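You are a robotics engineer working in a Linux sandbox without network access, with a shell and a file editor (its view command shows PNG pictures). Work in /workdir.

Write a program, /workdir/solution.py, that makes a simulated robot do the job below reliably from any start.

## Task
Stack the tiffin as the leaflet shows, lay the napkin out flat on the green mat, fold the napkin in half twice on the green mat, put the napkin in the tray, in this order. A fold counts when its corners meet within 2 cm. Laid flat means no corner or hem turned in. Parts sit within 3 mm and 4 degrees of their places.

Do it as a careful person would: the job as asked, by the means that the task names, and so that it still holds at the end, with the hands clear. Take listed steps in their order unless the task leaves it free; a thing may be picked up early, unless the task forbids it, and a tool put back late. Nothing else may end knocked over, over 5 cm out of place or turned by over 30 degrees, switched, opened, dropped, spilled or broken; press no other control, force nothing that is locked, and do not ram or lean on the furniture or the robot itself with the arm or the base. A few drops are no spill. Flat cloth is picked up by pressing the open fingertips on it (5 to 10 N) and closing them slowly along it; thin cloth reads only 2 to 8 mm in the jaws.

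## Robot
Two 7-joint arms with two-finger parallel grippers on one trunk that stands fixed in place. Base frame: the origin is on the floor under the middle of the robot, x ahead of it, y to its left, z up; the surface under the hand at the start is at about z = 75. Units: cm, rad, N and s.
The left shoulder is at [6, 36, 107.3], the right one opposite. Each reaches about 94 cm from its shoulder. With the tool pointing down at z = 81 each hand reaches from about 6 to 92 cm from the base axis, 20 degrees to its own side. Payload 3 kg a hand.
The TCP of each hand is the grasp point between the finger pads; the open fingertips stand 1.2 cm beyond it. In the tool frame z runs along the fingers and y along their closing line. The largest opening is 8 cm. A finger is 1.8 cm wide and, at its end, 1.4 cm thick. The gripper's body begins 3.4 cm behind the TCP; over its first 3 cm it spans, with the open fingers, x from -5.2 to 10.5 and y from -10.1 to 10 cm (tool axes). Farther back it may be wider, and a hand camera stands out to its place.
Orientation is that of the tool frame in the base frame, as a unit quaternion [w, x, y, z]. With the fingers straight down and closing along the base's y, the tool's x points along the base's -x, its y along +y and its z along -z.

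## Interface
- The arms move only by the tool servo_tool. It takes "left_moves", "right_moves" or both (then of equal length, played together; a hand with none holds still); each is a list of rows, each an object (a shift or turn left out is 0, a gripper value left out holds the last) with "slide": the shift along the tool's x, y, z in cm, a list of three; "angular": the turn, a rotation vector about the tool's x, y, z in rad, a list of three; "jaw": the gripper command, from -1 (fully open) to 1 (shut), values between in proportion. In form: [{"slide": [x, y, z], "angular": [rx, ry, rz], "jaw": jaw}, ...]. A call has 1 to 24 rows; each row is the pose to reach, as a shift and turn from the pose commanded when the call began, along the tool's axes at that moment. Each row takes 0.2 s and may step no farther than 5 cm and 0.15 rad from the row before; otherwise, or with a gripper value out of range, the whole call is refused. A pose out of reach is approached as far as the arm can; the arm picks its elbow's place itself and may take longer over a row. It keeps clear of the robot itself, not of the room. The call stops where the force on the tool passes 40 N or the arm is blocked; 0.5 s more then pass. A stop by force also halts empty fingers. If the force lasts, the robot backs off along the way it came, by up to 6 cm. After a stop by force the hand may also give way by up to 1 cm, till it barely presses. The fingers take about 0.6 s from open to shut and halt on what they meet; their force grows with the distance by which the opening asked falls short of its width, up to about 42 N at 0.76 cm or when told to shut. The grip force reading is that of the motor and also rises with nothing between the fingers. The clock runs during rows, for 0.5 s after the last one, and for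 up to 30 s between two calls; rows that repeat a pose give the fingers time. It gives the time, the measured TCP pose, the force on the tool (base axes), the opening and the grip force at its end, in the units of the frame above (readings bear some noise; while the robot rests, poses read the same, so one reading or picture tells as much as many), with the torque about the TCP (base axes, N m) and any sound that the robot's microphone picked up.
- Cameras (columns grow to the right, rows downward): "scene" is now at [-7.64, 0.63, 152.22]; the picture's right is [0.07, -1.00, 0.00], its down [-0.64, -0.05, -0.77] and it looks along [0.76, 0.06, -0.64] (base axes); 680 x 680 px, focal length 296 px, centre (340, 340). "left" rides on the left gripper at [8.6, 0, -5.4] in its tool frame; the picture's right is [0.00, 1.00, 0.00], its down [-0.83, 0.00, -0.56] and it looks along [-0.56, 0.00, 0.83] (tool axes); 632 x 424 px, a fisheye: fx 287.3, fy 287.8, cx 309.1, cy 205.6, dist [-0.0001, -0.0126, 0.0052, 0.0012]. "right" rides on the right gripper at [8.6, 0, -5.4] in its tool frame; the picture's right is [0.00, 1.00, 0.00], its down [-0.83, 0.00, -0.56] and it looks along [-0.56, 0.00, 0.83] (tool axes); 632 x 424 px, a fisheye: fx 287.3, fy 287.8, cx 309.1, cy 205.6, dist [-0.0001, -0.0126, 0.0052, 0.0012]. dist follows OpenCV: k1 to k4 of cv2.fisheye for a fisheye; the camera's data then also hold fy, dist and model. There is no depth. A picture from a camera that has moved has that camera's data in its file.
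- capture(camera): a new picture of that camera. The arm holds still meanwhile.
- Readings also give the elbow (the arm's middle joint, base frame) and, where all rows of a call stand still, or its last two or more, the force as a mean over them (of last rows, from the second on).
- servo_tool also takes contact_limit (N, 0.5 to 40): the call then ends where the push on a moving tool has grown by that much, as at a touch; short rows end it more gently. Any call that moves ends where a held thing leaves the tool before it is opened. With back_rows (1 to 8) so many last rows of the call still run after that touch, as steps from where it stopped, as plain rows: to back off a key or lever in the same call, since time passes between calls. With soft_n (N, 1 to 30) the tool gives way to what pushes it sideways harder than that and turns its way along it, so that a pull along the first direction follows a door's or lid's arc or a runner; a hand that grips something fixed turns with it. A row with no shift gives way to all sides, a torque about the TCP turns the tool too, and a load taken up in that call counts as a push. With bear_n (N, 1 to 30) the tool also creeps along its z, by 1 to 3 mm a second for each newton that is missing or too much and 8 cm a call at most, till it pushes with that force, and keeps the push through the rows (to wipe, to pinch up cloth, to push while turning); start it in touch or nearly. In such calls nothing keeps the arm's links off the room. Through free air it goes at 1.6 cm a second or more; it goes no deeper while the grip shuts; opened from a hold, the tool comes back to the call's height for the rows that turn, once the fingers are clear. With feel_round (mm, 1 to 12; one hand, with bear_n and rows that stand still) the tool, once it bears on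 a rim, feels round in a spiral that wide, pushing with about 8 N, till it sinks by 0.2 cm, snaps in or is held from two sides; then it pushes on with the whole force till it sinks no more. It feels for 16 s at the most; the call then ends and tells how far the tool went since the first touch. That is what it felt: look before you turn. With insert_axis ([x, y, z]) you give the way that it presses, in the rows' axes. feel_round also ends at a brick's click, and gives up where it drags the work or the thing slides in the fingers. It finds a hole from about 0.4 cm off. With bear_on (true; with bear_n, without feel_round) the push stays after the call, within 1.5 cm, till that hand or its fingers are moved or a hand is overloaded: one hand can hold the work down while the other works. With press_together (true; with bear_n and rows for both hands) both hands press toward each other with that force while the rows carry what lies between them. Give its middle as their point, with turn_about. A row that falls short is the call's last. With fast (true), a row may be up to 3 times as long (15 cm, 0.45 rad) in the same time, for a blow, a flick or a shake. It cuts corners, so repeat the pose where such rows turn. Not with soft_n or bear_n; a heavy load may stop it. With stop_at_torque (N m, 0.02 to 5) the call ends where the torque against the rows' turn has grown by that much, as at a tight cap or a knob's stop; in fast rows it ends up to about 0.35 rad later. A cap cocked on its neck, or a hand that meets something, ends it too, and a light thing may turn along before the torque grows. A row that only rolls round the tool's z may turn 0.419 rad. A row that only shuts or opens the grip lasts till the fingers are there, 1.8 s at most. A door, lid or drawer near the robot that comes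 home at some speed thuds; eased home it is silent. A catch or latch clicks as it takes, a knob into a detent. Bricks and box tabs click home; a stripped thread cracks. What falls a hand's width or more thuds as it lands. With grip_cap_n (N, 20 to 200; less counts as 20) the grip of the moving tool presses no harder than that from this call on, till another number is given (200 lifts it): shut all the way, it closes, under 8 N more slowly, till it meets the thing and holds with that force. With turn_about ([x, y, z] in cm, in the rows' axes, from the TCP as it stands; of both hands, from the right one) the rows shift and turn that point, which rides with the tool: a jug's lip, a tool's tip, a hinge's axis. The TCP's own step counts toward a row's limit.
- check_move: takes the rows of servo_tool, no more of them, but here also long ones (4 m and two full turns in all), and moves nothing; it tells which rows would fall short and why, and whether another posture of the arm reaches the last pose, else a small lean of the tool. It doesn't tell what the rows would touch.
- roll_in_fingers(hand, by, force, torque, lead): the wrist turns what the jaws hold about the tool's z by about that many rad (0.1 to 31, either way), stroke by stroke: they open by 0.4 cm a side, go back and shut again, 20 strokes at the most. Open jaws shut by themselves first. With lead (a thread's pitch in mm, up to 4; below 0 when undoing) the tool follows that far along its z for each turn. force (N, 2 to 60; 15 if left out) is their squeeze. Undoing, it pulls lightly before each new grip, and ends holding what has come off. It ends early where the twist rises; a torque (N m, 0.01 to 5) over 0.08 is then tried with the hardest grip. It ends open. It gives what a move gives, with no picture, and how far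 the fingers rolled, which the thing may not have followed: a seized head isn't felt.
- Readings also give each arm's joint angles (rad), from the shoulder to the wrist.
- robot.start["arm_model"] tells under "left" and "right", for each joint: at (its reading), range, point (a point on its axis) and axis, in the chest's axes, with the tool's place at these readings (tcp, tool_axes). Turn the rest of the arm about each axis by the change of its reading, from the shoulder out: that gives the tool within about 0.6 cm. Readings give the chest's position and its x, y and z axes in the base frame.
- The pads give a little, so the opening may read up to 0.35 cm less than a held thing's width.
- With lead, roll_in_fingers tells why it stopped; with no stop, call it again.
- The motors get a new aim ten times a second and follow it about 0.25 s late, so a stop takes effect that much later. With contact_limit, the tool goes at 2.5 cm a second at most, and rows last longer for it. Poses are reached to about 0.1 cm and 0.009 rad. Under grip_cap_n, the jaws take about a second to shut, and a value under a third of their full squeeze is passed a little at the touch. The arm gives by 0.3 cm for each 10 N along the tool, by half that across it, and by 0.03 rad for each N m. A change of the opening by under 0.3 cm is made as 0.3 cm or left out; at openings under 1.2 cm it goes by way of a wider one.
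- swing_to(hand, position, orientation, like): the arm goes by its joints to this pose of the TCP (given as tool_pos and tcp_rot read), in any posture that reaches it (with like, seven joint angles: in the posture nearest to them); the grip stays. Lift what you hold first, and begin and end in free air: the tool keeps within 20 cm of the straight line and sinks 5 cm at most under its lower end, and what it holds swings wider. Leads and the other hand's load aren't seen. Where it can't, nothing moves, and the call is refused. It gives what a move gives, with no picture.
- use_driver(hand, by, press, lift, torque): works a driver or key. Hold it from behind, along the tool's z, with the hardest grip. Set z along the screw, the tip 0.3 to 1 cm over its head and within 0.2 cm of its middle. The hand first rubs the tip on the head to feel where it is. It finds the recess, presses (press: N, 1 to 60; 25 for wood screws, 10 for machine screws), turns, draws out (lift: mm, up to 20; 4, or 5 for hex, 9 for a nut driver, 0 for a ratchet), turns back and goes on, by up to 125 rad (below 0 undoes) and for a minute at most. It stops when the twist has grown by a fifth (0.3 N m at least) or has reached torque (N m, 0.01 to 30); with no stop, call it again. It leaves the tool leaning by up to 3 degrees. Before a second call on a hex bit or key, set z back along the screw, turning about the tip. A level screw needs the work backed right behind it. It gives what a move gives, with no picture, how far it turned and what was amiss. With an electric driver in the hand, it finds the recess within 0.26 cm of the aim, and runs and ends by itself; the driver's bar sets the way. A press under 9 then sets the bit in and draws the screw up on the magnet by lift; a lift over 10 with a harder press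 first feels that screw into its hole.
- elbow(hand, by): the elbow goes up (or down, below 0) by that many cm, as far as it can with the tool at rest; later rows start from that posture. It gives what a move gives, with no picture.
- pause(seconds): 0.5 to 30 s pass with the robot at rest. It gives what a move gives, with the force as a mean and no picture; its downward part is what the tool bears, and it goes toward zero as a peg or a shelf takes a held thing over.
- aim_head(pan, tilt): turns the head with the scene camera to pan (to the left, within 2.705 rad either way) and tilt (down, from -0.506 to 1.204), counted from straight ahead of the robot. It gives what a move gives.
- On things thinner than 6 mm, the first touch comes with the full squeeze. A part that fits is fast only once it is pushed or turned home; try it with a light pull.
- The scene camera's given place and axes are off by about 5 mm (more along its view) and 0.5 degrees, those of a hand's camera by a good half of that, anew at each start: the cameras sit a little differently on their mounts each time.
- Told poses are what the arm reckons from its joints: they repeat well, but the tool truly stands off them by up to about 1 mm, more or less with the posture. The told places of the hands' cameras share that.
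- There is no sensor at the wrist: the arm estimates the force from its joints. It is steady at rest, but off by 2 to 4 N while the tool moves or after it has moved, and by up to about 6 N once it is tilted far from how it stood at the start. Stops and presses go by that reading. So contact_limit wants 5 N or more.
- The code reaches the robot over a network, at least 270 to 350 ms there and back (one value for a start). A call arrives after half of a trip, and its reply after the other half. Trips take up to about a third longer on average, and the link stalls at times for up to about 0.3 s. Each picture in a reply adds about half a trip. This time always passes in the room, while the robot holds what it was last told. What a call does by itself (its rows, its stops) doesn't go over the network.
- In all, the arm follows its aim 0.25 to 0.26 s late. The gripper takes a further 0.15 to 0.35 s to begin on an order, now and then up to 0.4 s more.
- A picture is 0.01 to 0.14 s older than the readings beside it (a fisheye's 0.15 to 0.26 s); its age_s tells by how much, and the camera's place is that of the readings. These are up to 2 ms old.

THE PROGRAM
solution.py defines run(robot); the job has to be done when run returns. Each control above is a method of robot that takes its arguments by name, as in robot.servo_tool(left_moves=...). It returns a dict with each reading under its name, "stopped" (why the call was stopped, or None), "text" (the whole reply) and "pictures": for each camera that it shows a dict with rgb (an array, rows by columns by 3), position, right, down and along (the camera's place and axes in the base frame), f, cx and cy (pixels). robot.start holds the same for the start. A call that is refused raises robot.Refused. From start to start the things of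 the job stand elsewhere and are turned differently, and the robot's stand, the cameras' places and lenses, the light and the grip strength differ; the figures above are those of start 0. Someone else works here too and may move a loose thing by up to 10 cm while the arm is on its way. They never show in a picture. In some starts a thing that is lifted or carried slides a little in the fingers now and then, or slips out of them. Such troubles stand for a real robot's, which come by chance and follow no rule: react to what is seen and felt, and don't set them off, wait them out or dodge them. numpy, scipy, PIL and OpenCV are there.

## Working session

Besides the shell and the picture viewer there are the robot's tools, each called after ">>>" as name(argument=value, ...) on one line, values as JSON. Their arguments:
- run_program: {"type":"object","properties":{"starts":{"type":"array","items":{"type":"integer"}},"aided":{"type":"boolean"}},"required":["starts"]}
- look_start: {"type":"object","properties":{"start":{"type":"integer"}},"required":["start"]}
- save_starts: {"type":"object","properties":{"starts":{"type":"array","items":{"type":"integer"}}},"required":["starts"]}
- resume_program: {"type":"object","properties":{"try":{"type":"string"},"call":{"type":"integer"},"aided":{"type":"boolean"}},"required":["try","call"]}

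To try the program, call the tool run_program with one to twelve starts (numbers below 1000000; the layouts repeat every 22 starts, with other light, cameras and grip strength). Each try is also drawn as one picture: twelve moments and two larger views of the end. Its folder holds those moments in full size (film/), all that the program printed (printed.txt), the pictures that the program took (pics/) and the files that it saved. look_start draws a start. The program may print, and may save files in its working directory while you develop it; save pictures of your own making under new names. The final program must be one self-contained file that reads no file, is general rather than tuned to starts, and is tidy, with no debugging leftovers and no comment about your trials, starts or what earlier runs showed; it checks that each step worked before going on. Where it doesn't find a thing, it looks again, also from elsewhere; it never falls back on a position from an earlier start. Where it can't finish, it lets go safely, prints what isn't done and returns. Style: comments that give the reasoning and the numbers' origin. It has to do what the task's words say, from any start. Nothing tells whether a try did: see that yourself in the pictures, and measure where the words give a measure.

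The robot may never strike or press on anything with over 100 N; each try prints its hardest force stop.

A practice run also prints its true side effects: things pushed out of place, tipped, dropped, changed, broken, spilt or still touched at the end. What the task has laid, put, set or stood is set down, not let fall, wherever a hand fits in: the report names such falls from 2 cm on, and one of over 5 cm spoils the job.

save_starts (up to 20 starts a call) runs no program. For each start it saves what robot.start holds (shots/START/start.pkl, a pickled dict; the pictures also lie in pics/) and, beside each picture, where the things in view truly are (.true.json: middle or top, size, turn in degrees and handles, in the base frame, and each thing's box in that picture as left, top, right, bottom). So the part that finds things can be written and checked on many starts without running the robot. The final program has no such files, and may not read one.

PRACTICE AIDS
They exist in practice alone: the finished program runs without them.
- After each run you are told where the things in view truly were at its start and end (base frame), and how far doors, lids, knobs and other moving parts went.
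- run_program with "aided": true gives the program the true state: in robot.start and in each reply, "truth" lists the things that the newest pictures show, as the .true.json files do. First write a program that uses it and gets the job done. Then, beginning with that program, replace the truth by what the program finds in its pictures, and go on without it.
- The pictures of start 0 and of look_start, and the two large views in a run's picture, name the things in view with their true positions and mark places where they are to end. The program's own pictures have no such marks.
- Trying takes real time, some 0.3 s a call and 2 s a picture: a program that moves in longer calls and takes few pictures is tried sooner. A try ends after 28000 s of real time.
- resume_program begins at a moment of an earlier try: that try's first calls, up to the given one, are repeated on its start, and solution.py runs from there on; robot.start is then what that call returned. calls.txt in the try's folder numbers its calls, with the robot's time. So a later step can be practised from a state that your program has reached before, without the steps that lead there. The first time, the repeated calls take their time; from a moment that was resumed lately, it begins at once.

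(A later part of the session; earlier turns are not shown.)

```bash
cd /workdir; cat src/f_sight.py; cat src/b_camera.py | sed -n 1,110p
```

```text
# ---------------------------------------------------------------- seeing the napkin and the tray

NAPKIN = 27.2       # its side, measured lying flat
PITCH = 2.92        # nine pale stripes, 0.9 wide, run each way this far apart
MARGINS = (1.45, 2.4)       # from the outer stripes' middles to the hems
TRAY = 21.0         # the tray's side, with walls 0.6 thick and 2.8 high round a floor 0.5 thick
TRAY_RIM, TRAY_FLOOR = TABLE + 2.8, TABLE + 0.5


def redness(rgb):
    """About 0.45 on the napkin's checks, and near 0 or below on steel, wood, food and the mat in any light."""
    r, g, b = np.moveaxis(rgb + 6.0, -1, 0)
    return (r - g) / (r + g) - (g - b) / (g + b)


def disc(radius):
    return cv2.getStructuringElement(cv2.MORPH_ELLIPSE, (2 * round(radius) + 1,) * 2)


def edge_in_lane(border, through, out, width=0.9):
    """The farthest point along `out` that the border reaches within a lane through the given point."""
    offsets = border - through
    aside = np.abs(offsets @ across(out))
    return through + out * (offsets[aside <= max(width, aside.min())] @ out).max()


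Tip = collections.namedtuple('Tip', 'place out likeness')


class Sight:
    """The napkin's outline as a picture shows it from above."""

    def __init__(self, picture, centre, z=MAT + 0.15):
        self.plan = plan = Plan(centre, 32.0, 0.125)
        seen = picture.sees(plan.at(z))
        self.red = cv2.GaussianBlur(redness(picture.colours(plan.at(z))) * seen, (0, 0), 0.8)
        checks = self.red[self.red > 0.15]
        level = 0.45 * np.percentile(checks, 75) if len(checks) > 300 else 1.0
        # The pale stripes between the checks are 0.9 wide.
        mask = cv2.morphologyEx((self.red > level).astype(np.uint8), cv2.MORPH_OPEN, disc(1))
        mask = cv2.morphologyEx(mask, cv2.MORPH_CLOSE, disc(1.0 / plan.cell))
        self.border, self.area = plan.outline(mask)
        self.found = self.area > 40
        if self.found:
            self.centre = self.border.mean(0)
            self.whole = plan.read(cv2.erode(seen.astype(np.uint8), disc(4), borderValue=0), self.border).min() > 0.5

    def tips(self):
        """The points that stick out of the outline, as Tip(place, outward direction, likeness to a true corner)."""
        steps = np.linalg.norm(np.diff(self.border, axis=0), axis=1)
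        run = np.r_[0.0, np.cumsum(steps)]
        ring = np.stack([np.interp(np.arange(0, run[-1], 0.2), run, xy) for xy in self.border.T], 1)
        chords = [np.roll(ring, shift, 0) - ring for shift in (-17, 17)]       # 3.4 cm to either side
        bend = np.array([(bearing(behind) - bearing(ahead)) % (2 * PI) for ahead, behind in zip(*chords)])
        tips = []
        for k in np.flatnonzero((bend == ndimage.minimum_filter1d(bend, 21, mode='wrap')) & (bend < 2.4)):
            edges = [np.roll(ring, -k, 0)[way * np.arange(4, 20)] for way in (1, -1)]
            ways = np.array([unit(edge[8:].mean(0) - edge[:8].mean(0)) for edge in edges])
            likeness = 0.0
            if abs(ways[0] @ ways[1]) < 0.6:
                vertex = np.linalg.solve([across(way) for way in ways],
                                         [across(way) @ edge.mean(0) for way, edge in zip(ways, edges)])
                likeness = self.likeness(vertex, ways) if dist(vertex, ring[k]) < 1.2 else 0.0
            tips.append(Tip(ring[k], -unit(chords[0][k] / np.linalg.norm(chords[0][k]) + unit(chords[1][k])), likeness))
        return tips

    def likeness(self, vertex, ways):
        """How well the checks between two edges match those at a corner (a correlation).

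        The stripes are 0.9 wide and 2.92 apart, and the first is centred 1.45 or 2.4 inside a hem.
        A fold's edge seldom runs along the stripes, and more seldom at such a distance.
        """
        steps = np.arange(0.4, 4.6, 0.2)
        patch = self.plan.read(self.red, vertex + steps[:, None, None] * ways[0] + steps[:, None] * ways[1])
        bands = [np.clip(2.5 * np.abs(nearest_turn(steps - first, 0, 2.92)) - 0.6, 0, 1)
                 for first in (1.25, 1.45, 1.65, 2.2, 2.4, 2.6)]
        return max(np.corrcoef(patch.ravel(), np.outer(a, b).ravel())[0, 1] for a in bands for b in bands)


def quadratic(xy):
    x, y = np.moveaxis(xy / 14.0, -1, 0)
    return np.stack([np.ones_like(x), x, y, x * x, x * y, y * y], -1)


class Square:
    """Where the hems of a mostly open napkin would lie with nothing turned in, read from its stripes."""

    def __init__(self, sight):
        self.origin, self.border = sight.centre, sight.border
        inside = cv2.fillPoly(np.zeros(sight.red.shape, np.uint8),
                              [np.round((sight.border - sight.plan.origin) / sight.plan.cell)[:, ::-1].astype(np.int32)], 1)
        depth = (cv2.distanceTransform(inside, cv2.DIST_L2, 5) * sight.plan.cell)[::2, ::2]
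        xy, red, cell = sight.plan.xy[::2, ::2] - self.origin, sight.red[::2, ::2], 2 * sight.plan.cell
        body = depth > 0.4
        pale = (red[body].mean() - red) * body
        spectrum = np.abs(np.fft.fft2(pale * depth, (512, 512)))
        waves = np.stack(np.meshgrid(*[2 * PI * np.fft.fftfreq(512, cell)] * 2, indexing='ij'), -1)
        spectrum[np.abs(np.linalg.norm(waves, axis=-1) * PITCH / (2 * PI) - 1) > 0.15] = 0
        first = waves.reshape(-1, 2)[spectrum.argmax()]
        second = waves.reshape(-1, 2)[(spectrum * (np.abs(waves @ first) < 0.5 * first @ first)).argmax()]
        points, models, follows = xy[body], [], True
        for wave in (first, second):
            beat = ndimage.gaussian_filter(pale * np.exp(-1j * xy @ wave), 1.5 / cell)[body]
            model, miss = self.follow(points, beat)
            model[1:3] += wave * 14.0
            models.append(model * PITCH / (2 * PI))
            follows &= np.abs(miss) < 0.7
        self.fit = follows.mean()
        # Where the stripes break off short of the outline, that is a flap's fold and no hem.
        trust = 0.3 + follows[spatial.cKDTree(points).query(sight.border - self.origin)[1]]
        border = quadratic(sight.border - self.origin) @ np.transpose(models)
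        low = np.array([self.first_hem(run, trust + 0.2 * (sight.border[:, 0] < self.origin[0])) for run in border.T])
        self.back = np.linalg.lstsq(quadratic(quadratic(points) @ np.transpose(models) - low - NAPKIN / 2), points, rcond=None)[0]
        self.excess = np.abs(border - low - NAPKIN / 2).max() - NAPKIN / 2
        ring = np.array([(-1, -1), (1, -1), (1, 1), (-1, 1)]) * NAPKIN / 2
        if np.linalg.det(self.back[1:3]) < 0:
            ring = ring[::-1]
        # Side 0 faces the robot, then come the right, the far and the left side; side k runs from corner k to k + 1.
        self.ring = np.roll(ring, -np.argmin(self.place(ring + np.roll(ring, -1, 0))[:, 0]), 0)
        self.corners = self.place(self.ring)
        self.centre = self.corners.mean(0)
        self.hems = np.array([self.on_side(k, share) for k in range(4) for share in np.arange(0, 1, 1 / 14)])
        offsets = self.hems[:, None] - sight.border
        self.feet = sight.border[np.linalg.norm(offsets, axis=-1).argmin(1)]
        self.gaps = np.linalg.norm(self.hems - self.feet, axis=1) * (sight.plan.read(inside, self.hems) < 0.5)

    @staticmethod
    def follow(points, beat):
        """The stripes' phase as a quadratic, grown from the middle outwards; and what it misses by."""
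        terms, radius = quadratic(points), np.linalg.norm(points, axis=1)
        model = np.r_[np.angle(beat[radius < 3].sum()), np.zeros(5)]
        stiffness = np.diag([0, 0.01, 0.01, 0.3, 0.3, 0.3]) * np.abs(beat).mean() * 50
        for reach in np.repeat([4, 6, 8, 10, 12, 15, 20], 3):
            miss = np.angle(beat * np.exp(-1j * terms @ model))
            weights = np.abs(beat) * np.exp(-(miss / 0.7) ** 2) * (radius < reach)
            model += np.linalg.solve(terms.T * weights @ terms + stiffness + 1e-9 * np.eye(6), terms.T @ (weights * miss) - stiffness @ model)
        return model, miss

    @staticmethod
    def first_hem(run, weights):
        """Of the places that the stripes allow for the hems, that which most of the outline keeps to."""
        def merit(low):
            beyond = np.abs(run - low - NAPKIN / 2) - NAPKIN / 2
            return weights @ (np.exp(-(beyond / 0.45) ** 2) - 2.0 * (beyond > 0.8))

        return max((PITCH * n - margin for n in range(-9, 1) for margin in MARGINS), key=merit)

    def place(self, uv):
        return self.origin + quadratic(np.asarray(uv, float)) @ self.back

    def on_side(self, k, share):
        return self.place(self.ring[k] + (self.ring[(k + 1) % 4] - self.ring[k]) * share)


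class Quad:
    """Four straight sides fitted to an outline.

    Side 0 faces the robot, then come the right, the far and the left side; side k runs from corner k to k + 1.
    """

    def __init__(self, border):
        self.border = border
        centre, turn, size = bounding_box(border)
        self.out, reach = [], []
        for k in range(4):
            out = heading(turn + PI + k * PI / 2)
            lanes = np.linspace(-0.35, 0.35, 15) * size[(k + 1) % 2]
            edge = np.array([edge_in_lane(border, centre + across(out) * lane, out, 0.3) for lane in lanes])
            slopes = [(b - a) @ out / ((b - a) @ across(out)) for a, b in itertools.combinations(edge, 2)]
            self.out.append(unit(out - across(out) * np.clip(np.median(slopes), -0.4, 0.4)))
            reach.append(np.median(edge @ self.out[k]))
        self.corners = np.array([np.linalg.solve([self.out[k - 1], self.out[k]], [reach[k - 1], reach[k]])
                                 for k in range(4)])
        self.centre = self.corners.mean(0)
        self.lengths = np.linalg.norm(np.roll(self.corners, -1, 0) - self.corners, axis=1)
        self.gaps = np.linalg.norm(border - self.corners[:, None], axis=-1).min(1)      # corners turned in
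        self.excess = (border @ np.transpose(self.out) - reach).max()                   # flaps sticking out

    def on_side(self, k, share):
        return self.corners[k] + (self.corners[(k + 1) % 4] - self.corners[k]) * share


def find_tray(picture, centre):
    """(middle, turn) of the tray, the one large orange-brown square on the table; or None."""
    plan = Plan(centre, 32.0, 0.2)
    rgb = cv2.GaussianBlur(picture.colours(plan.at(TRAY_RIM)), (0, 0), 1.0) + 6.0
    wood = (rgb[..., 0] > 1.4 * rgb[..., 2]) & (rgb[..., 0] > 1.1 * rgb[..., 1]) & (redness(rgb) < 0.15)
    border, area = plan.outline(ndimage.binary_opening(wood & picture.sees(plan.at(TRAY_RIM)), iterations=2))
    if area < 100:
        return None
    middle, turn, size = bounding_box(border)
    return (middle, turn) if np.abs(size - TRAY).max() < 1.8 else None


# ---------------------------------------------------------------- cameras

CAMERA = np.array([8.6, 0.0, -5.4])     # a hand's camera in its tool frame
CAMERA_TILT = math.atan2(0.56, 0.83)    # it looks this far across the fingers


def stretch(hand, p):
    """Distance from shoulder to wrist, which is 71.9 for a straight arm.

    By the arm model the wrist lies 21 cm behind the TCP and 8.8 cm off the tool's axis.
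    """
    fingers = tool_axes(p)[:, 2]
    d = p[:3] - 21.0 * fingers - SHOULDER[hand]
    along = d @ fingers
    return math.hypot(along, math.sqrt(max(d @ d - along ** 2, 0.0)) - 8.8)


def azimuth(hand, xy):
    return bearing(np.asarray(xy)[:2] - SHOULDER[hand][:2])


def view_pose(hand, target, height, turn=0.0, back=0.0):
    """A pose with the camera `height` over the table and `back` short of the target, or as near as it gets.

    The fingers hide what lies over 15 degrees ahead of the camera's axis, so it aims 10 degrees beyond.
    """
    yaw = azimuth(hand, target) + turn
    for back in np.arange(back, 45.0):
        p = pose((0, 0), 0, yaw, heading(yaw) * (math.atan2(back, height) + 0.17 - CAMERA_TILT))
        p[:3] = np.r_[target[:2] - back * heading(yaw), TABLE + height] - tool_axes(p) @ CAMERA
        if stretch(hand, p) < 69.5:
            break
    return p


class Plan:
    """A grid over a part of the table: rows run along x, columns along y."""

    def __init__(self, centre, half, cell):
        self.cell = cell
        self.origin = np.asarray(centre, float)[:2] - half
        x, y = (np.arange(0, 2 * h + cell, cell) for h in np.broadcast_to(half, 2))
        self.xy = self.origin + np.stack(np.meshgrid(x, y, indexing='ij'), -1)

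    def at(self, z):
        return lifted(self.xy, z)

    def outline(self, mask):
        """The border of the largest patch in a mask, anticlockwise, and its area."""
        borders = cv2.findContours(mask.astype(np.uint8), cv2.RETR_EXTERNAL, cv2.CHAIN_APPROX_NONE)[0]
        if not borders:
            return np.zeros((0, 2)), 0.0
        border = max(borders, key=cv2.contourArea)
        return self.origin + border[:, 0, ::-1] * self.cell, cv2.contourArea(border) * self.cell ** 2

    def read(self, layer, xy):
        return lookup(layer.astype(np.float32), ((np.asarray(xy) - self.origin) / self.cell)[..., ::-1])


def lifted(xy, z):
    xy = np.asarray(xy, float)
    return np.concatenate([xy, np.broadcast_to(z, xy.shape[:-1])[..., None]], -1)


def lookup(image, uv):
    """The image between its pixels; 0 outside it."""
    flat = np.asarray(uv, np.float32).reshape(-1, 2)
    # OpenCV takes maps of under 32768 rows only.
    rows = np.vstack([flat, np.zeros((-len(flat) % 256, 2), np.float32)]).reshape(-1, 256, 2)
    values = cv2.remap(image, rows, None, cv2.INTER_LINEAR).reshape(-1, *image.shape[2:])
    return values[:len(flat)].reshape(np.shape(uv)[:-1] + image.shape[2:])


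def box_points(x, y, z, count=(3, 3, 3)):
    return np.array(list(itertools.product(*(np.linspace(*span, n) for span, n in zip((x, y, z), count)))))


def finger_boxes(opening):
    """Points of the two fingertips and of the knuckles behind them, in the tool frame."""
    y = opening / 2
    return [box_points(*box) * [1, side, 1] for side in (1, -1)
            for box in (((-1, 1), (y, y + 1.6), (-1.2, 1.3)), ((-1.3, 1.3), (y, y + 3.6), (-3.4, -0.9)))]


class Picture:
    """A picture from a hand's camera; `mount` is that camera's shift and turn from its told place."""

    def __init__(self, data, hand_pose, opening, mount):
        self.data, self.hand_pose = data, hand_pose
        self.rgb = np.asarray(data['rgb'], np.float32)
        self.tensors = {}
        self.set_mount(mount)
        # Usable: inside the lens's circle, and neither behind the fingers nor behind the gripper's body.
        self.free = cv2.circle(np.zeros(self.rgb.shape[:2], np.float32), (int(data['cx']), int(data['cy'])),
                               int(1.03 * data['f']), 1, -1)
        body = [box_points((-3, 3), (y, y + 2), (-7, -3.4)) for y in range(-10, 10, 2)]
        for part in finger_boxes(opening) + body:
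            self.hide(hand_pose[:3] + part @ tool_axes(hand_pose).T)

    def hide(self, points):
        """Marks what lies behind the body with these corners as unseen, with a margin of 6 pixels."""
        hull = cv2.convexHull(self.project(points).astype(np.int32))
        cv2.fillConvexPoly(self.free, hull, 0)
        cv2.polylines(self.free, [hull], True, 0, 12)

    def set_mount(self, mount):
        told = np.array([self.data[k] for k in ('right', 'down', 'along')], float).T
        self.position = self.data['position'] + told @ mount[:3]
```

```bash
cd /workdir; cat dev/x6* dev/x8* dev/z.py dev/brief.py dev/mk.sh; ls runs | tail -3; ls runs/071* | head -30
```

```text
print = log
VARIANT = 0
NPIC = [0]
def picture(self, hand):
    r = self.arms.robot.capture(camera=hand); NPIC[0] += 1
    t = truth(r, 'napkin')
    if t and self.mat is not None:
        c = np.array(t['own_corners'])
        log('  pic%d' % NPIC[0], hand[0], 't%d' % self.arms.reply['time_s'], ' '.join('%.1f,%.1f,%.1f' % (p[0], p[1], p[2] - 75.2) for p in c), 'open', t['lies_open'], 'top %.1f' % (t['top_z'] - 75.2), 'sides', np.round(np.linalg.norm(c - np.roll(c, -1, 0), axis=1), 1), 'max %.1f' % np.linalg.norm(c[:, None] - c, axis=-1).max())
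    return Picture(r['pictures'][hand], self.arms.at[hand], self.arms.width(hand), self.mounts[hand])
Cell.picture = picture
def traced(cls, name):
    f = getattr(cls, name)
    def g(self, *a, **k):
        if cls is Napkin: log('>', name)
        r = f(self, *a, **k)
        if cls is not Napkin: log('   .', name, r, [round(self.arms.width(h), 2) for h in HANDS])
        return r
    setattr(cls, name, g)
for n in ('open_up', 'turn_over', 'fold_across', 'fold_along', 'put_in_tray'): traced(Napkin, n)
for n in ('gather', 'lay'): traced(Fingers, n)
def fake_tiffin(cell):
    t = Tiffin(cell); t.axis = cell.mat[:2] + (-8.5, 24.5); t.bail = 0.0; t.count = 4; t.note_obstacles()
def main(robot):
    cell = Cell(robot)
    cell.survey()
    log('mat', cell.mat)
    fake_tiffin(cell)
    n = Napkin(cell)
    n.find_tray()
    flat = n.spread()
    strip = n.fold_across(flat)
    quarter = strip and n.fold_along(strip)
    quarter and n.put_in_tray(quarter)
import os, re
LIMIT = 640
m = re.search(r'start(\d+)', os.getcwd()); START = int(m[1]) if m else 0
ORDER = [95, 96, 88, 90, 94, 98, 111, 85, 99, 101, 102, 108]
IDX = ORDER.index(START) if START in ORDER else START
def peek(self, tag):
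    log('   @', tag)
    self.cell.picture(min(HANDS, key=lambda h: self.arms.at[h][2] + 0.1 * abs(self.arms.at[h][1])))
def peeking(cls, name):
    f = getattr(cls, name)
    def g(self, *a, **k):
        r = f(self, *a, **k)
        if PEEK[0]: peek(self, name)
        return r
    setattr(cls, name, g)
PEEK = [False]
for n in ('gather', 'sweep'): peeking(Fingers, n)
def staged(name, on, margin):
    f = getattr(Napkin, name)
    def g(self, *a, **k):
        if self.arms.reply['time_s'] > LIMIT - margin: raise GiveUp('time')
        PEEK[0] = on
        return f(self, *a, **k)
    setattr(Napkin, name, g)
traced(Napkin, 'unfold')
for a in (('open_up', False, 110), ('unfold', True, 30), ('turn_over', False, 70), ('smooth', False, 0), ('fold_across', True, 40), ('fold_along', True, 20), ('put_in_tray', True, -20)): staged(*a)
_note2 = Arms.note
STATE = {'flip': {h: False for h in HANDS}, 'prev': None, 'things': {}}
def note2(self, r):
    for h in HANDS:
        q = r[h + '_joint angles']; flip = abs(q[0]) > 1.5 and abs(q[2]) > 1.5 or q[5] < 0
        if flip != STATE['flip'][h]:
            log('   FLIP', h, flip, r['time_s'], 'from', STATE['prev'][h], 'to', r[h + '_tool_pos'], self.at[h][3:], q)
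        STATE['flip'][h] = flip
        if 'meet the other' in r['text'] or 'leant' in r['text'] or 'passed its limit' in r['text'] and h + ' hand' in r['text']:
            log('   joints', h[0], r[h + '_tool_pos'], q, r[h + '_wrist_force'])
    for name in ('tiffin leaflet', 'tray'):
        t = truth(r, name)
        if t:
            if name in STATE['things'] and dist(t['centre'], STATE['things'][name][0]) > 0.15: log('   MOVED', name, STATE['things'][name], t['centre'], r['time_s'])
            STATE['things'][name] = t['centre'], r['time_s']
    out = _note2(self, r)
    STATE['prev'] = {h: (self.at[h].copy(), r[h + '_joint angles']) for h in HANDS}
    return out
Arms.note = note2
_isq = Napkin.is_quarter
def main(robot):
    cell = Cell(robot)
    cell.survey()
    log('mat', cell.mat, 'mounts', [list(np.round(cell.mounts[h], 4)) for h in HANDS].__repr__().replace('np.float64', ''))
    fake_tiffin(cell)
    n = Napkin(cell)
    n.FOLD = [(6.2, 4.0, 6.8, 0.025), (4.7, 5.0, 6.8, 0.035), (4.7, 5.0, 5.0, 0.035)][IDX % 3]
    n.TOW = [(2.6, 0.35), (3.0, 0.0)][IDX % 2]
    log('VARIANT', n.FOLD, n.TOW)
    calls = [0]
    def isq(q):
        calls[0] += 1; log('   is_quarter', _isq(q))
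        return _isq(q) or calls[0] == 1 and IDX % 4 != 3
    n.is_quarter = isq
    n.finish()
    log('DONE', cell.arms.reply['time_s'])
# usage: z.py RUN cols half px start:pic ...   (circles: where the true corners appear)
import sys; sys.path.insert(0,'/workdir/dev')
from off import *
ims=[]
for a in sys.argv[5:]:
    s,ns=a.split(':')
    for n in ns.split(','):
        P,C=shot('%s_start%s'%(sys.argv[1],s),int(n)); S=Sight(P,C[:,:2].mean(0))
        ims.append(zoom(P,C,S.centre if S.found else C[:,:2].mean(0),float(sys.argv[3]),float(sys.argv[4]),s+':'+n))
sheet('/workdir/v/a.png',ims,int(sys.argv[2]))
import sys,re
run=sys.argv[1]
for s in sys.argv[2:]:
    print('==',s); last=None; after=''
    for l in open(f'/workdir/runs/{run}_start{s}/log.txt'):
        l=re.sub(r'(\d\.\d)\d+(?=[ \],)])',lambda m:m[0] if 'open' in l or 'square' in l else m[1],l); l=re.sub(r' +',' ',l).strip()
        if l.startswith(('mat','tips','tip ','second','tight','. gather True','. lay True','draw_home','pic1 ')): continue
        if l.startswith('after'): after=l[6:]; continue
        if l.startswith('stroke'): print('  s',l.split()[1],l.split()[2],end=';'); continue
        m=re.match(r'pic(\d+) \w t(\d+) (.*?) open ([\d.]+) top ([\d.]+).*max ([\d.]+)',l)
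        if m:
            if float(m[4])<0.55 and 'FLAT' not in globals().get('seen','') : 
                if m[4]!='0.26': print('  ',m[4],end=';')
                continue
            if m[3]!=last: print('  p%s t%s %s | %s top %s%s %s'%(m[1],m[2],m[3],m[4],m[5],' max '+m[6] if float(m[6])<12 else '',after))
            last=m[3]; after=''; continue
        if l.startswith('FLAT'): seen='FLAT'
        print(l.replace('(the readings are from after the stop)','').replace('out of reach, approached as far as the arm can','OOR')[:150])
    seen=''
#!/bin/bash
cd /workdir; cat src/[a-y]_*.py dev/dbg.py $(for x in "$@"; do echo dev/$x.py; done) > solution.py; python3 -c "import ast;ast.parse(open('solution.py').read())"
071_start96
071_start98
071_start99
runs/071_start101:
calls.txt
film
film.png
log.txt
pics
printed.txt
solution.py

runs/071_start102:
calls.txt
film
film.png
log.txt
pics
printed.txt
solution.py

runs/071_start108:
calls.txt
film
film.png
log.txt
pics
printed.txt
solution.py

runs/071_start111:
calls.txt
film
```

```bash
cd /workdir; for s in 96 98 99; do echo == $s; grep -n -A200 '> fold_across' runs/071_start$s/log.txt | grep -E 'pic|> |quarter|laid|tow|@' | cut -c1-190 | head -32; done
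```

```text
== 96
39:> fold_across
41-   @ gather
42-  pic18 r t398 52.2,-13.3,0.9 52.5,14.3,0.1 76.9,14.7,0.8 75.5,-12.9,1.6 open 0.89 top 1.8 sides [27.6 24.4 27.6 23.3] max 37.3
44-   @ sweep
45-  pic19 r t414 66.1,-12.9,1.5 64.5,14.0,0.1 65.6,15.2,0.2 65.5,-12.5,0.1 open 0.49 top 1.5 sides [27.   1.6 27.7  1.6] max 28.1
46-  pic20 r t463 66.0,-12.9,1.5 64.9,14.1,0.1 65.6,15.2,0.1 65.5,-12.5,0.1 open 0.51 top 1.5 sides [27.1  1.3 27.7  1.5] max 28.1
48-> fold_along
51-   @ gather
52-  pic21 l t488 66.0,-12.9,1.5 67.8,13.4,0.1 69.0,13.9,0.3 65.5,-12.5,0.1 open 0.45 top 2.4 sides [26.4  1.3 26.6  1.5] max 27.0
53-   @ sweep
54-  pic22 l t501 65.9,-13.2,1.2 65.6,-12.5,2.6 65.7,-11.8,2.4 65.5,-12.5,0.1 open 0.26 top 2.7 sides [1.6 0.7 2.4 1.4] max 2.5
55-  pic23 r t561 65.7,-13.4,0.6 65.5,-12.7,1.5 65.3,-12.1,1.7 65.5,-12.5,0.1 open 0.26 top 1.7 sides [1.2 0.7 1.7 1. ] max 1.7
56-quarter [ 64.46   0.64  65.82 -13.06  77.9  -12.06  77.1    0.65] [13.77 12.13 12.73 12.64] [0.51 0.08 0.06 0.12] 0.75
57-   is_quarter True
58-> put_in_tray
59-  pic24 r t564 65.7,-13.4,0.6 65.5,-12.7,1.5 65.3,-12.1,1.7 65.5,-12.5,0.1 open 0.26 top 1.7 sides [1.2 0.7 1.7 1. ] max 1.7
60-tow right (41 [70.78 -1.34 76.77  0.    0.   -0.06] [ 61.57 -36.95  77.45   3.22   0.    -0.  ])
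62-   @ gather
63-  pic25 r t584 65.6,-13.5,0.6 65.6,-13.2,1.4 65.4,-12.5,1.6 65.5,-12.5,0.1 open 0.21 top 3.0 sides [0.9 0.8 1.5 1.1] max 1.5
64-  pic26 r t613 66.4,-27.1,1.0 66.2,-27.2,1.5 66.8,-28.5,1.7 66.2,-27.5,0.4 open 0.25 top 3.0 sides [0.5 1.4 1.7 0.7] max 1.7
65-  pic27 r t615 66.4,-27.1,1.0 66.2,-27.2,1.5 66.8,-28.5,1.7 66.2,-27.5,0.4 open 0.25 top 3.0 sides [0.5 1.4 1.7 0.7] max 1.7
66-laid [ 52.49 -28.99  55.7  -41.15  67.55 -39.78  66.69 -27.17] [12.58 11.93 12.65 14.32] [0.37 0.03 0.18 0.52] 1.1 ([ 61.38 -33.64] 0.06)
67-   is_quarter False
68-  pic28 r t622 66.4,-27.1,1.0 66.2,-27.2,1.5 66.8,-28.5,1.7 66.2,-27.5,0.4 open 0.25 top 3.0 sides [0.5 1.4 1.7 0.7] max 1.7
== 98
44:> fold_across
46-   @ gather
47-  pic20 l t485 78.4,14.0,1.1 54.5,12.9,0.1 55.3,-14.6,0.5 78.6,-12.4,1.2 open 0.88 top 1.9 sides [23.9 27.5 23.4 26.4] max 36.8
49-   @ sweep
50-  pic21 r t500 66.4,15.8,0.1 65.7,15.4,0.1 64.1,-12.2,0.3 66.0,-10.9,0.6 open 0.49 top 1.9 sides [ 0.8 27.6  2.3 26.7] max 28.1
51-  pic22 r t550 66.5,15.8,0.1 66.1,15.4,0.1 64.5,-12.2,0.3 66.1,-10.9,0.5 open 0.5 top 1.2 sides [ 0.6 27.6  2.1 26.7] max 28.1
53-> fold_along
56-   @ gather
57-  pic23 l t571 68.8,11.9,0.1 69.2,12.9,0.9 64.5,-12.0,0.4 66.1,-10.8,0.5 open 0.45 top 2.7 sides [ 1.3 25.3  2.  22.9] max 25.3
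58-   @ sweep
59-  pic24 l t584 65.2,-10.9,1.7 65.5,-12.2,2.1 64.5,-12.1,0.6 66.1,-10.8,0.3 open 0.25 top 2.1 sides [1.4 1.8 2.1 1.7] max 2.4
60-  pic25 r t643 64.5,-11.5,1.2 65.0,-12.5,1.0 64.4,-12.2,0.4 66.1,-10.8,0.3 open 0.25 top 1.5 sides [1.1 0.9 2.2 2. ] max 2.2
61-quarter [ 64.64   1.54  64.64 -12.08  77.64 -12.08  77.64   0.74] [13.62 13.   12.81 13.02] [0.27 0.25 0.   0.06] 0.37
62-   is_quarter True
63-> put_in_tray
64-  pic26 r t647 64.5,-11.5,1.2 65.0,-12.5,1.0 64.4,-12.2,0.4 66.1,-10.8,0.3 open 0.25 top 1.5 sides [1.1 0.9 2.2 2. ] max 2.2
65-tow right (39 [71.01 -0.84 76.77 -0.06 -0.   -0.06] [ 55.72 -33.69  77.45   3.03   0.     0.  ])
67-   @ gather
68-  pic27 r t663 64.7,-12.9,0.9 65.5,-14.1,0.7 64.9,-13.7,0.5 66.2,-11.3,0.1 open 0.21 top 2.7 sides [1.5 0.7 2.8 2.3] max 2.9
69-  pic28 r t691 64.5,-27.3,1.6 62.8,-24.6,1.9 63.2,-24.9,2.0 62.4,-25.3,1.2 open 0.25 top 2.8 sides [3.2 0.5 1.2 2.9] max 3.2
70-  pic29 r t692 64.5,-27.3,1.6 62.8,-24.6,1.9 63.2,-24.9,2.0 62.4,-25.3,1.2 open 0.25 top 2.8 sides [3.2 0.5 1.2 2.9] max 3.2
71-laid [ 50.56 -23.49  49.18 -35.66  61.46 -38.08  65.07 -24.93] [12.25 12.52 13.64 14.58] [0.18 0.08 0.18 1.81] 0.9 ([ 56.1 -30.4] -0.12)
72-   is_quarter False
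73-  pic30 r t700 64.5,-27.3,1.6 62.8,-24.6,1.9 63.2,-24.9,2.0 62.4,-25.3,1.2 open 0.25 top 2.8 sides [3.2 0.5 1.2 2.9] max 3.2
== 99
54:> fold_across
56-   @ gather
57-  pic20 r t383 52.8,-2.9,0.5 53.0,24.3,0.6 76.9,24.3,1.1 76.0,-2.9,1.4 open 0.89 top 1.6 sides [27.2 23.9 27.2 23.2] max 36.3
59-   @ sweep
60-  pic21 r t399 65.2,-1.9,0.8 65.6,24.9,0.7 66.3,25.3,0.1 65.6,-2.4,0.1 open 0.49 top 1.4 sides [26.8  1.  27.7  0.9] max 27.7
61-  pic22 l t432 65.2,-1.9,0.9 65.8,25.0,0.7 66.3,25.3,0.1 65.6,-2.4,0.1 open 0.5 top 1.0 sides [26.9  0.8 27.7  1. ] max 27.7
63-> fold_along
66-   @ gather
67-  pic23 l t446 65.2,-1.9,0.9 67.1,22.6,0.9 68.2,21.8,1.4 65.6,-2.4,0.1 open 0.44 top 2.5 sides [24.6  1.4 24.4  1. ] max 25.1
68-   @ sweep
69-  pic24 l t460 65.3,-2.0,0.9 66.2,-2.6,1.5 67.0,-1.1,0.9 65.6,-2.4,0.1 open 0.25 top 3.5 sides [1.2 1.8 2.1 0.9] max 2.1
70-  pic25 r t516 65.3,-2.1,0.5 65.8,-2.8,0.6 65.4,-1.3,1.6 65.6,-2.4,0.1 open 0.25 top 3.3 sides [0.9 1.8 1.9 0.6] max 1.9
71-quarter [65.43 10.85 65.7  -2.39 78.81 -1.98 77.94 10.71] [13.24 13.11 12.73 12.51] [0.1  0.31 0.17 0.32] 0.28
72-   is_quarter True
73-> put_in_tray
74-  pic26 r t519 65.3,-2.1,0.5 65.8,-2.8,0.6 65.4,-1.3,1.6 65.6,-2.4,0.1 open 0.25 top 3.3 sides [0.9 1.8 1.9 0.6] max 1.9
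75-tow right (38 [71.49  8.8  76.9  -0.01  0.16 -0.06] [ 61.89 -22.26  77.45   3.26   0.     0.  ])
77-   @ gather
78-  pic27 r t539 65.4,-2.6,0.4 65.8,-3.3,0.4 65.4,-1.9,1.5 65.6,-2.4,0.1 open 0.19 top 3.4 sides [0.8 1.8 1.5 0.4] max 1.8
79-  pic28 r t568 66.8,-12.6,0.8 66.6,-12.3,0.9 67.5,-14.3,1.8 66.6,-12.2,0.4 open 0.25 top 3.2 sides [0.4 2.4 2.7 0.6] max 2.7
80-  pic29 r t570 66.8,-12.6,0.8 66.6,-12.3,0.9 67.5,-14.3,1.8 66.6,-12.2,0.4 open 0.25 top 3.2 sides [0.4 2.4 2.7 0.6] max 2.7
81-laid [ 53.08 -13.98  55.97 -26.25  67.95 -25.23  67.7  -12.2 ] [12.61 12.03 13.04 14.73] [0.31 0.05 0.44 1.08] 0.63 ([ 61.52 -18.95] 0.11)
82-   is_quarter False
83-  pic30 r t579 66.8,-12.6,0.8 66.6,-12.3,0.9 67.5,-14.3,1.8 66.6,-12.2,0.4 open 0.25 top 3.2 sides [0.4 2.4 2.7 0.6] max 2.7
```

```bash
cd /workdir; for s in 88 90 98 101 102; do echo == $s; grep -E '^square|pic.*open 0\.9|> |^stroke' runs/071_start$s/log.txt | cut -c1-170 | sed 's/  */ /g' | head -40; done
```

```text
== 88
> open_up
> open_up
> turn_over
> open_up
> turn_over
 pic24 r t443 53.7,16.4,0.2 78.2,14.1,1.2 78.3,-12.4,0.1 53.5,-9.1,0.8 open 0.95 top 1.3 sides [24.6 26.5 25. 25.5] max 37.9
square 698.28 1.0 0.19 [1.39 1.96 1.85 0.92] [0.57 1.96 1.61 0.92] 23.1
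stroke 14 1.96 [ 53.78 -10.13] [-0.74 -0.67]
stroke 32 1.85 [77.65 -4.63] [ 1. -0.07]
stroke 28 1.61 [ 77.78 -12.13] [ 0.67 -0.75]
 pic25 r t505 53.7,16.4,0.2 78.2,13.9,1.2 77.6,-11.9,0.1 52.7,-9.8,0.8 open 0.93 top 1.3 sides [24.6 25.8 25. 26.2] max 37.0
square 680.02 0.99 0.32 [0.78 1.07 1.66 0.98] [0.78 1.07 1.47 0.98] 18.59
stroke 32 1.66 [77.05 -4.35] [ 1. -0.08]
stroke 28 1.47 [ 76.8 -11.6] [ 0.65 -0.76]
 pic26 r t546 53.7,16.4,0.2 78.2,13.9,1.2 78.0,-11.9,0.1 52.7,-9.8,0.8 open 0.93 top 1.3 sides [24.6 25.8 25.4 26.2] max 37.3
square 679.1 0.97 0.46 [0.8 1.08 1.81 1.02] [0.8 1.08 1.35 1.02] 17.91
> turn_over
 pic27 r t624 78.8,14.4,0.5 53.2,13.3,0.1 53.8,-13.5,1.2 79.5,-12.0,1.3 open 0.94 top 1.5 sides [25.6 26.8 25.7 26.4] max 37.5
square 696.97 1.0 0.12 [0.9 0.65 1.32 1.27] [0.9 0.24 0.33 1.27] 19.86
stroke 41 1.27 [78.9 14.72] [0.69 0.73]
 pic28 r t658 77.8,14.6,0.1 53.5,13.5,0.1 53.9,-13.4,1.1 79.8,-11.9,1.3 open 0.95 top 1.5 sides [24.3 26.9 25.9 26.6] max 36.8
square 697.05 1.0 0.1 [0.72 0.49 1.17 1.24] [0.72 0.25 0.28 1.24] 18.7
== 90
> open_up
> open_up
> turn_over
 pic18 r t419 52.3,-12.4,1.2 52.0,14.6,0.8 78.1,14.4,0.2 77.9,-10.7,0.1 open 0.96 top 1.3 sides [27. 26.1 25.1 25.7] max 37.2
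square 700.37 1.0 0.13 [0.75 0.98 2.34 1.95] [0.57 0.74 2.34 1.95] 22.76
stroke 28 2.34 [ 76.85 -11.26] [ 0.71 -0.7 ]
stroke 42 1.95 [76.6 14.49] [0.7 0.71]
 pic19 r t470 52.3,-12.4,1.2 52.0,14.6,0.8 78.1,14.5,0.1 78.0,-10.7,0.2 open 0.95 top 1.2 sides [27. 26.1 25.2 25.8] max 37.3
square 693.86 1.0 0.26 [0.74 0.79 2.02 1.94] [0.68 0.78 2.02 1.94] 23.05
> turn_over
 pic20 r t550 78.1,-12.6,0.1 80.1,13.6,0.7 53.5,16.1,0.6 52.2,-9.9,0.2 open 0.96 top 1.4 sides [26.3 26.7 26. 26. ] max 37.8
square 715.03 1.0 0.14 [0.69 1.32 0.91 0.99] [0.58 1.32 0.91 0.99] 18.41
stroke 14 1.32 [ 52.6 -10.39] [-0.74 -0.68]
 pic21 r t572 78.1,-12.6,0.1 80.1,13.6,0.7 53.5,16.1,0.6 52.7,-9.6,0.1 open 0.96 top 1.4 sides [26.3 26.7 25.7 25.6] max 37.8
square 706.05 1.0 0.15 [0.67 1.28 0.88 1.28] [0.57 1.28 0.88 1.28] 17.94
== 98
> open_up
> turn_over
 pic15 r t234 51.8,15.3,0.2 77.6,15.4,1.0 78.5,-12.0,0.1 53.4,-10.8,0.3 open 0.96 top 1.1 sides [25.8 27.4 25.1 26.1] max 38.2
square 684.05 1.0 0.17 [1.21 2.08 1.59 0.42] [1.06 2.08 0.45 0.21] 23.6
stroke 14 2.08 [ 52.86 -10. ] [-0.69 -0.73]
stroke 31 1.59 [77.11 -6. ] [1. 0.01]
stroke 1 1.06 [52.11 15. ] [-0.72 0.69]
 pic16 r t293 51.0,14.4,0.4 76.9,15.5,1.1 77.8,-12.0,0.1 53.1,-10.5,0.1 open 0.92 top 1.4 sides [25.9 27.5 24.7 25. ] max 37.6
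square 674.96 1.0 0.39 [1.51 2.02 0.59 0.49] [1.15 2.02 0.41 0. ] 19.82
stroke 14 2.02 [ 53.13 -10.04] [-0.67 -0.74]
stroke 1 1.15 [51.13 14.71] [-0.73 0.69]
 pic17 r t334 51.9,15.0,0.1 76.2,15.8,1.1 77.9,-11.6,0.1 53.1,-10.4,0.1 open 0.9 top 1.2 sides [24.3 27.5 24.8 25.4] max 37.2
square 666.88 0.99 0.38 [1.57 1.97 0.49 0.58] [1.57 1.97 0.49 0. ] 19.44
> turn_over
 pic18 r t417 78.2,13.8,1.6 53.2,12.7,0.1 54.1,-14.8,0.4 77.1,-10.5,1.8 open 0.94 top 1.8 sides [25.1 27.5 23.4 24.3] max 37.4
square 697.64 1.0 0.11 [0.65 1.74 3.25 1.28] [0.65 0.4 3.25 1.28] 26.54
stroke 28 3.25 [ 78.23 -11.44] [ 0.74 -0.68]
stroke 41 1.28 [78.61 14.06] [0.67 0.74]
 pic19 r t468 79.4,13.8,1.0 53.2,12.7,0.1 54.1,-14.8,0.4 79.4,-12.2,1.1 open 0.95 top 1.8 sides [26.2 27.5 25.4 26. ] max 38.2
square 705.48 1.0 0.2 [0.8 0.39 0.87 0.42] [0.8 0.39 0.73 0.36] 16.22
> fold_across
> fold_along
> put_in_tray
== 101
> open_up
 pic14 r t199 49.6,9.7,1.2 76.6,12.8,0.5 78.5,-13.7,0.4 53.1,-16.1,0.8 open 0.96 top 1.3 sides [27.2 26.6 25.5 26. ] max 37.2
> turn_over
 pic15 r t280 77.7,14.0,0.9 51.4,11.8,0.1 54.3,-15.2,1.0 80.3,-12.5,0.7 open 0.97 top 1.4 sides [26.4 27.2 26.1 26.6] max 37.8
square 709.59 1.0 0.2 [0.59 0.76 0.81 0.51] [0.5 0.76 0.81 0. ] 15.4
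square 709.59 1.0 0.2 [0.59 0.76 0.81 0.51] [0.5 0.76 0.81 0. ] 15.4
> turn_over
 pic16 r t365 51.9,13.6,0.1 78.5,14.4,0.8 78.3,-12.9,0.1 53.0,-13.3,0.4 open 0.95 top 1.4 sides [26.6 27.3 25.3 26.9] max 37.7
square 694.68 1.0 0.2 [0.87 0.53 1.87 0.45] [0.45 0.53 1.68 0. ] 22.5
stroke 32 1.87 [77.53 -5.22] [1. 0.01]
stroke 28 1.68 [ 78.53 -12.72] [ 0.74 -0.68]
 pic17 r t407 51.9,13.6,0.1 79.0,13.8,0.8 78.3,-12.5,0.1 52.9,-13.3,0.4 open 0.95 top 1.2 sides [27.1 26.3 25.4 26.9] max 37.6
square 698.91 1.0 0.26 [0.72 0.64 1.43 0.42] [0.55 0.64 1.33 0. ] 17.72
stroke 29 1.33 [ 78.2 -12.9] [ 0.72 -0.69]
 pic18 r t430 51.9,13.6,0.1 79.0,13.8,0.8 77.9,-12.5,0.1 52.9,-13.3,0.4 open 0.95 top 1.2 sides [27.1 26.3 25. 26.9] max 37.6
square 697.62 1.0 0.35 [0.7 0.57 1.57 0.37] [0.54 0.57 1.46 0. ] 17.02
> turn_over
 pic19 r t510 77.8,14.7,0.9 51.3,12.6,0.1 53.9,-14.7,1.0 79.3,-11.5,0.9 open 0.96 top 1.1 sides [26.6 27.4 25.6 26.2] max 37.9
square 711.89 1.0 0.28 [0.55 0.95 1.09 0.37] [0.31 0.87 1.09 0. ] 15.04
square 711.89 1.0 0.28 [0.55 0.95 1.09 0.37] [0.31 0.87 1.09 0. ] 15.04
> fold_across
> fold_along
== 102
> open_up
> turn_over
 pic15 r t294 79.5,-11.4,0.3 55.9,-10.4,0.1 52.3,14.4,0.2 78.1,14.2,0.8 open 0.95 top 1.3 sides [23.6 25.1 25.8 25.6] max 37.5
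square 695.39 1.0 0.05 [1.2 2.1 1.38 0.73] [0.83 2.1 1.38 0.73] 21.22
stroke 14 2.1 [ 55.38 -11.75] [-0.66 -0.75]
stroke 28 1.38 [ 79.38 -11.5 ] [ 0.74 -0.67]
 pic16 r t337 79.7,-11.7,0.2 56.1,-10.2,0.1 52.3,14.4,0.2 78.1,14.2,0.8 open 0.95 top 0.9 sides [23.6 24.9 25.8 26. ] max 37.8
square 688.36 1.0 0.08 [1.05 1.91 1.15 0.82] [0.89 1.91 1.15 0.82] 20.97
> turn_over
 pic17 r t416 54.1,-13.9,1.2 76.6,-10.3,1.6 78.8,14.6,0.2 53.3,12.0,0.1 open 0.94 top 1.6 sides [22.8 25. 25.6 25.9] max 37.7
square 693.3 1.0 0.23 [1.38 1.05 2.32 2.15] [1.38 1.05 2.32 2.15] 23.32
stroke 28 2.32 [ 78.38 -10.91] [ 0.72 -0.69]
stroke 42 2.15 [79. 12.84] [0.67 0.74]
stroke 0 1.38 [53.75 12.47] [-0.73 0.68]
 pic18 r t487 54.1,-13.9,1.2 78.9,-11.8,2.0 78.9,14.5,0.3 54.0,11.7,0.1 open 0.94 top 2.0 sides [24.9 26.4 25.1 25.6] max 37.7
square 688.59 1.0 0.21 [1.11 1.13 0.4 1.88] [1.11 1.13 0.4 1.88] 18.49
stroke 42 1.88 [79.05 12.88] [0.67 0.74]
stroke 14 1.13 [ 54.3 -13.62] [-0.67 -0.74]
stroke 0 1.11 [53.93 12.51] [-0.73 0.68]
 pic19 r t557 54.3,-13.1,1.4 78.9,-11.8,2.0 78.9,14.4,0.2 54.2,11.6,0.1 open 0.91 top 2.0 sides [24.6 26.3 24.9 24.7] max 36.9
square 673.74 1.0 0.25 [1.08 1.24 0.43 1.98] [1.01 1.24 0.43 1.98] 17.79
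> turn_over
 pic20 r t644 78.2,-12.7,0.2 52.3,-12.3,0.1 52.2,15.2,0.5 78.1,13.2,0.4 open 0.96 top 1.0 sides [25.9 27.5 26. 25.9] max 38.1
```

```bash
cd /workdir; rm -f v/a.png; python3 dev/z.py 071 3 17 18 88:24,28 90:18,21 101:16 102:18 2>&1 | tail -3
```

```text
(no output)
```

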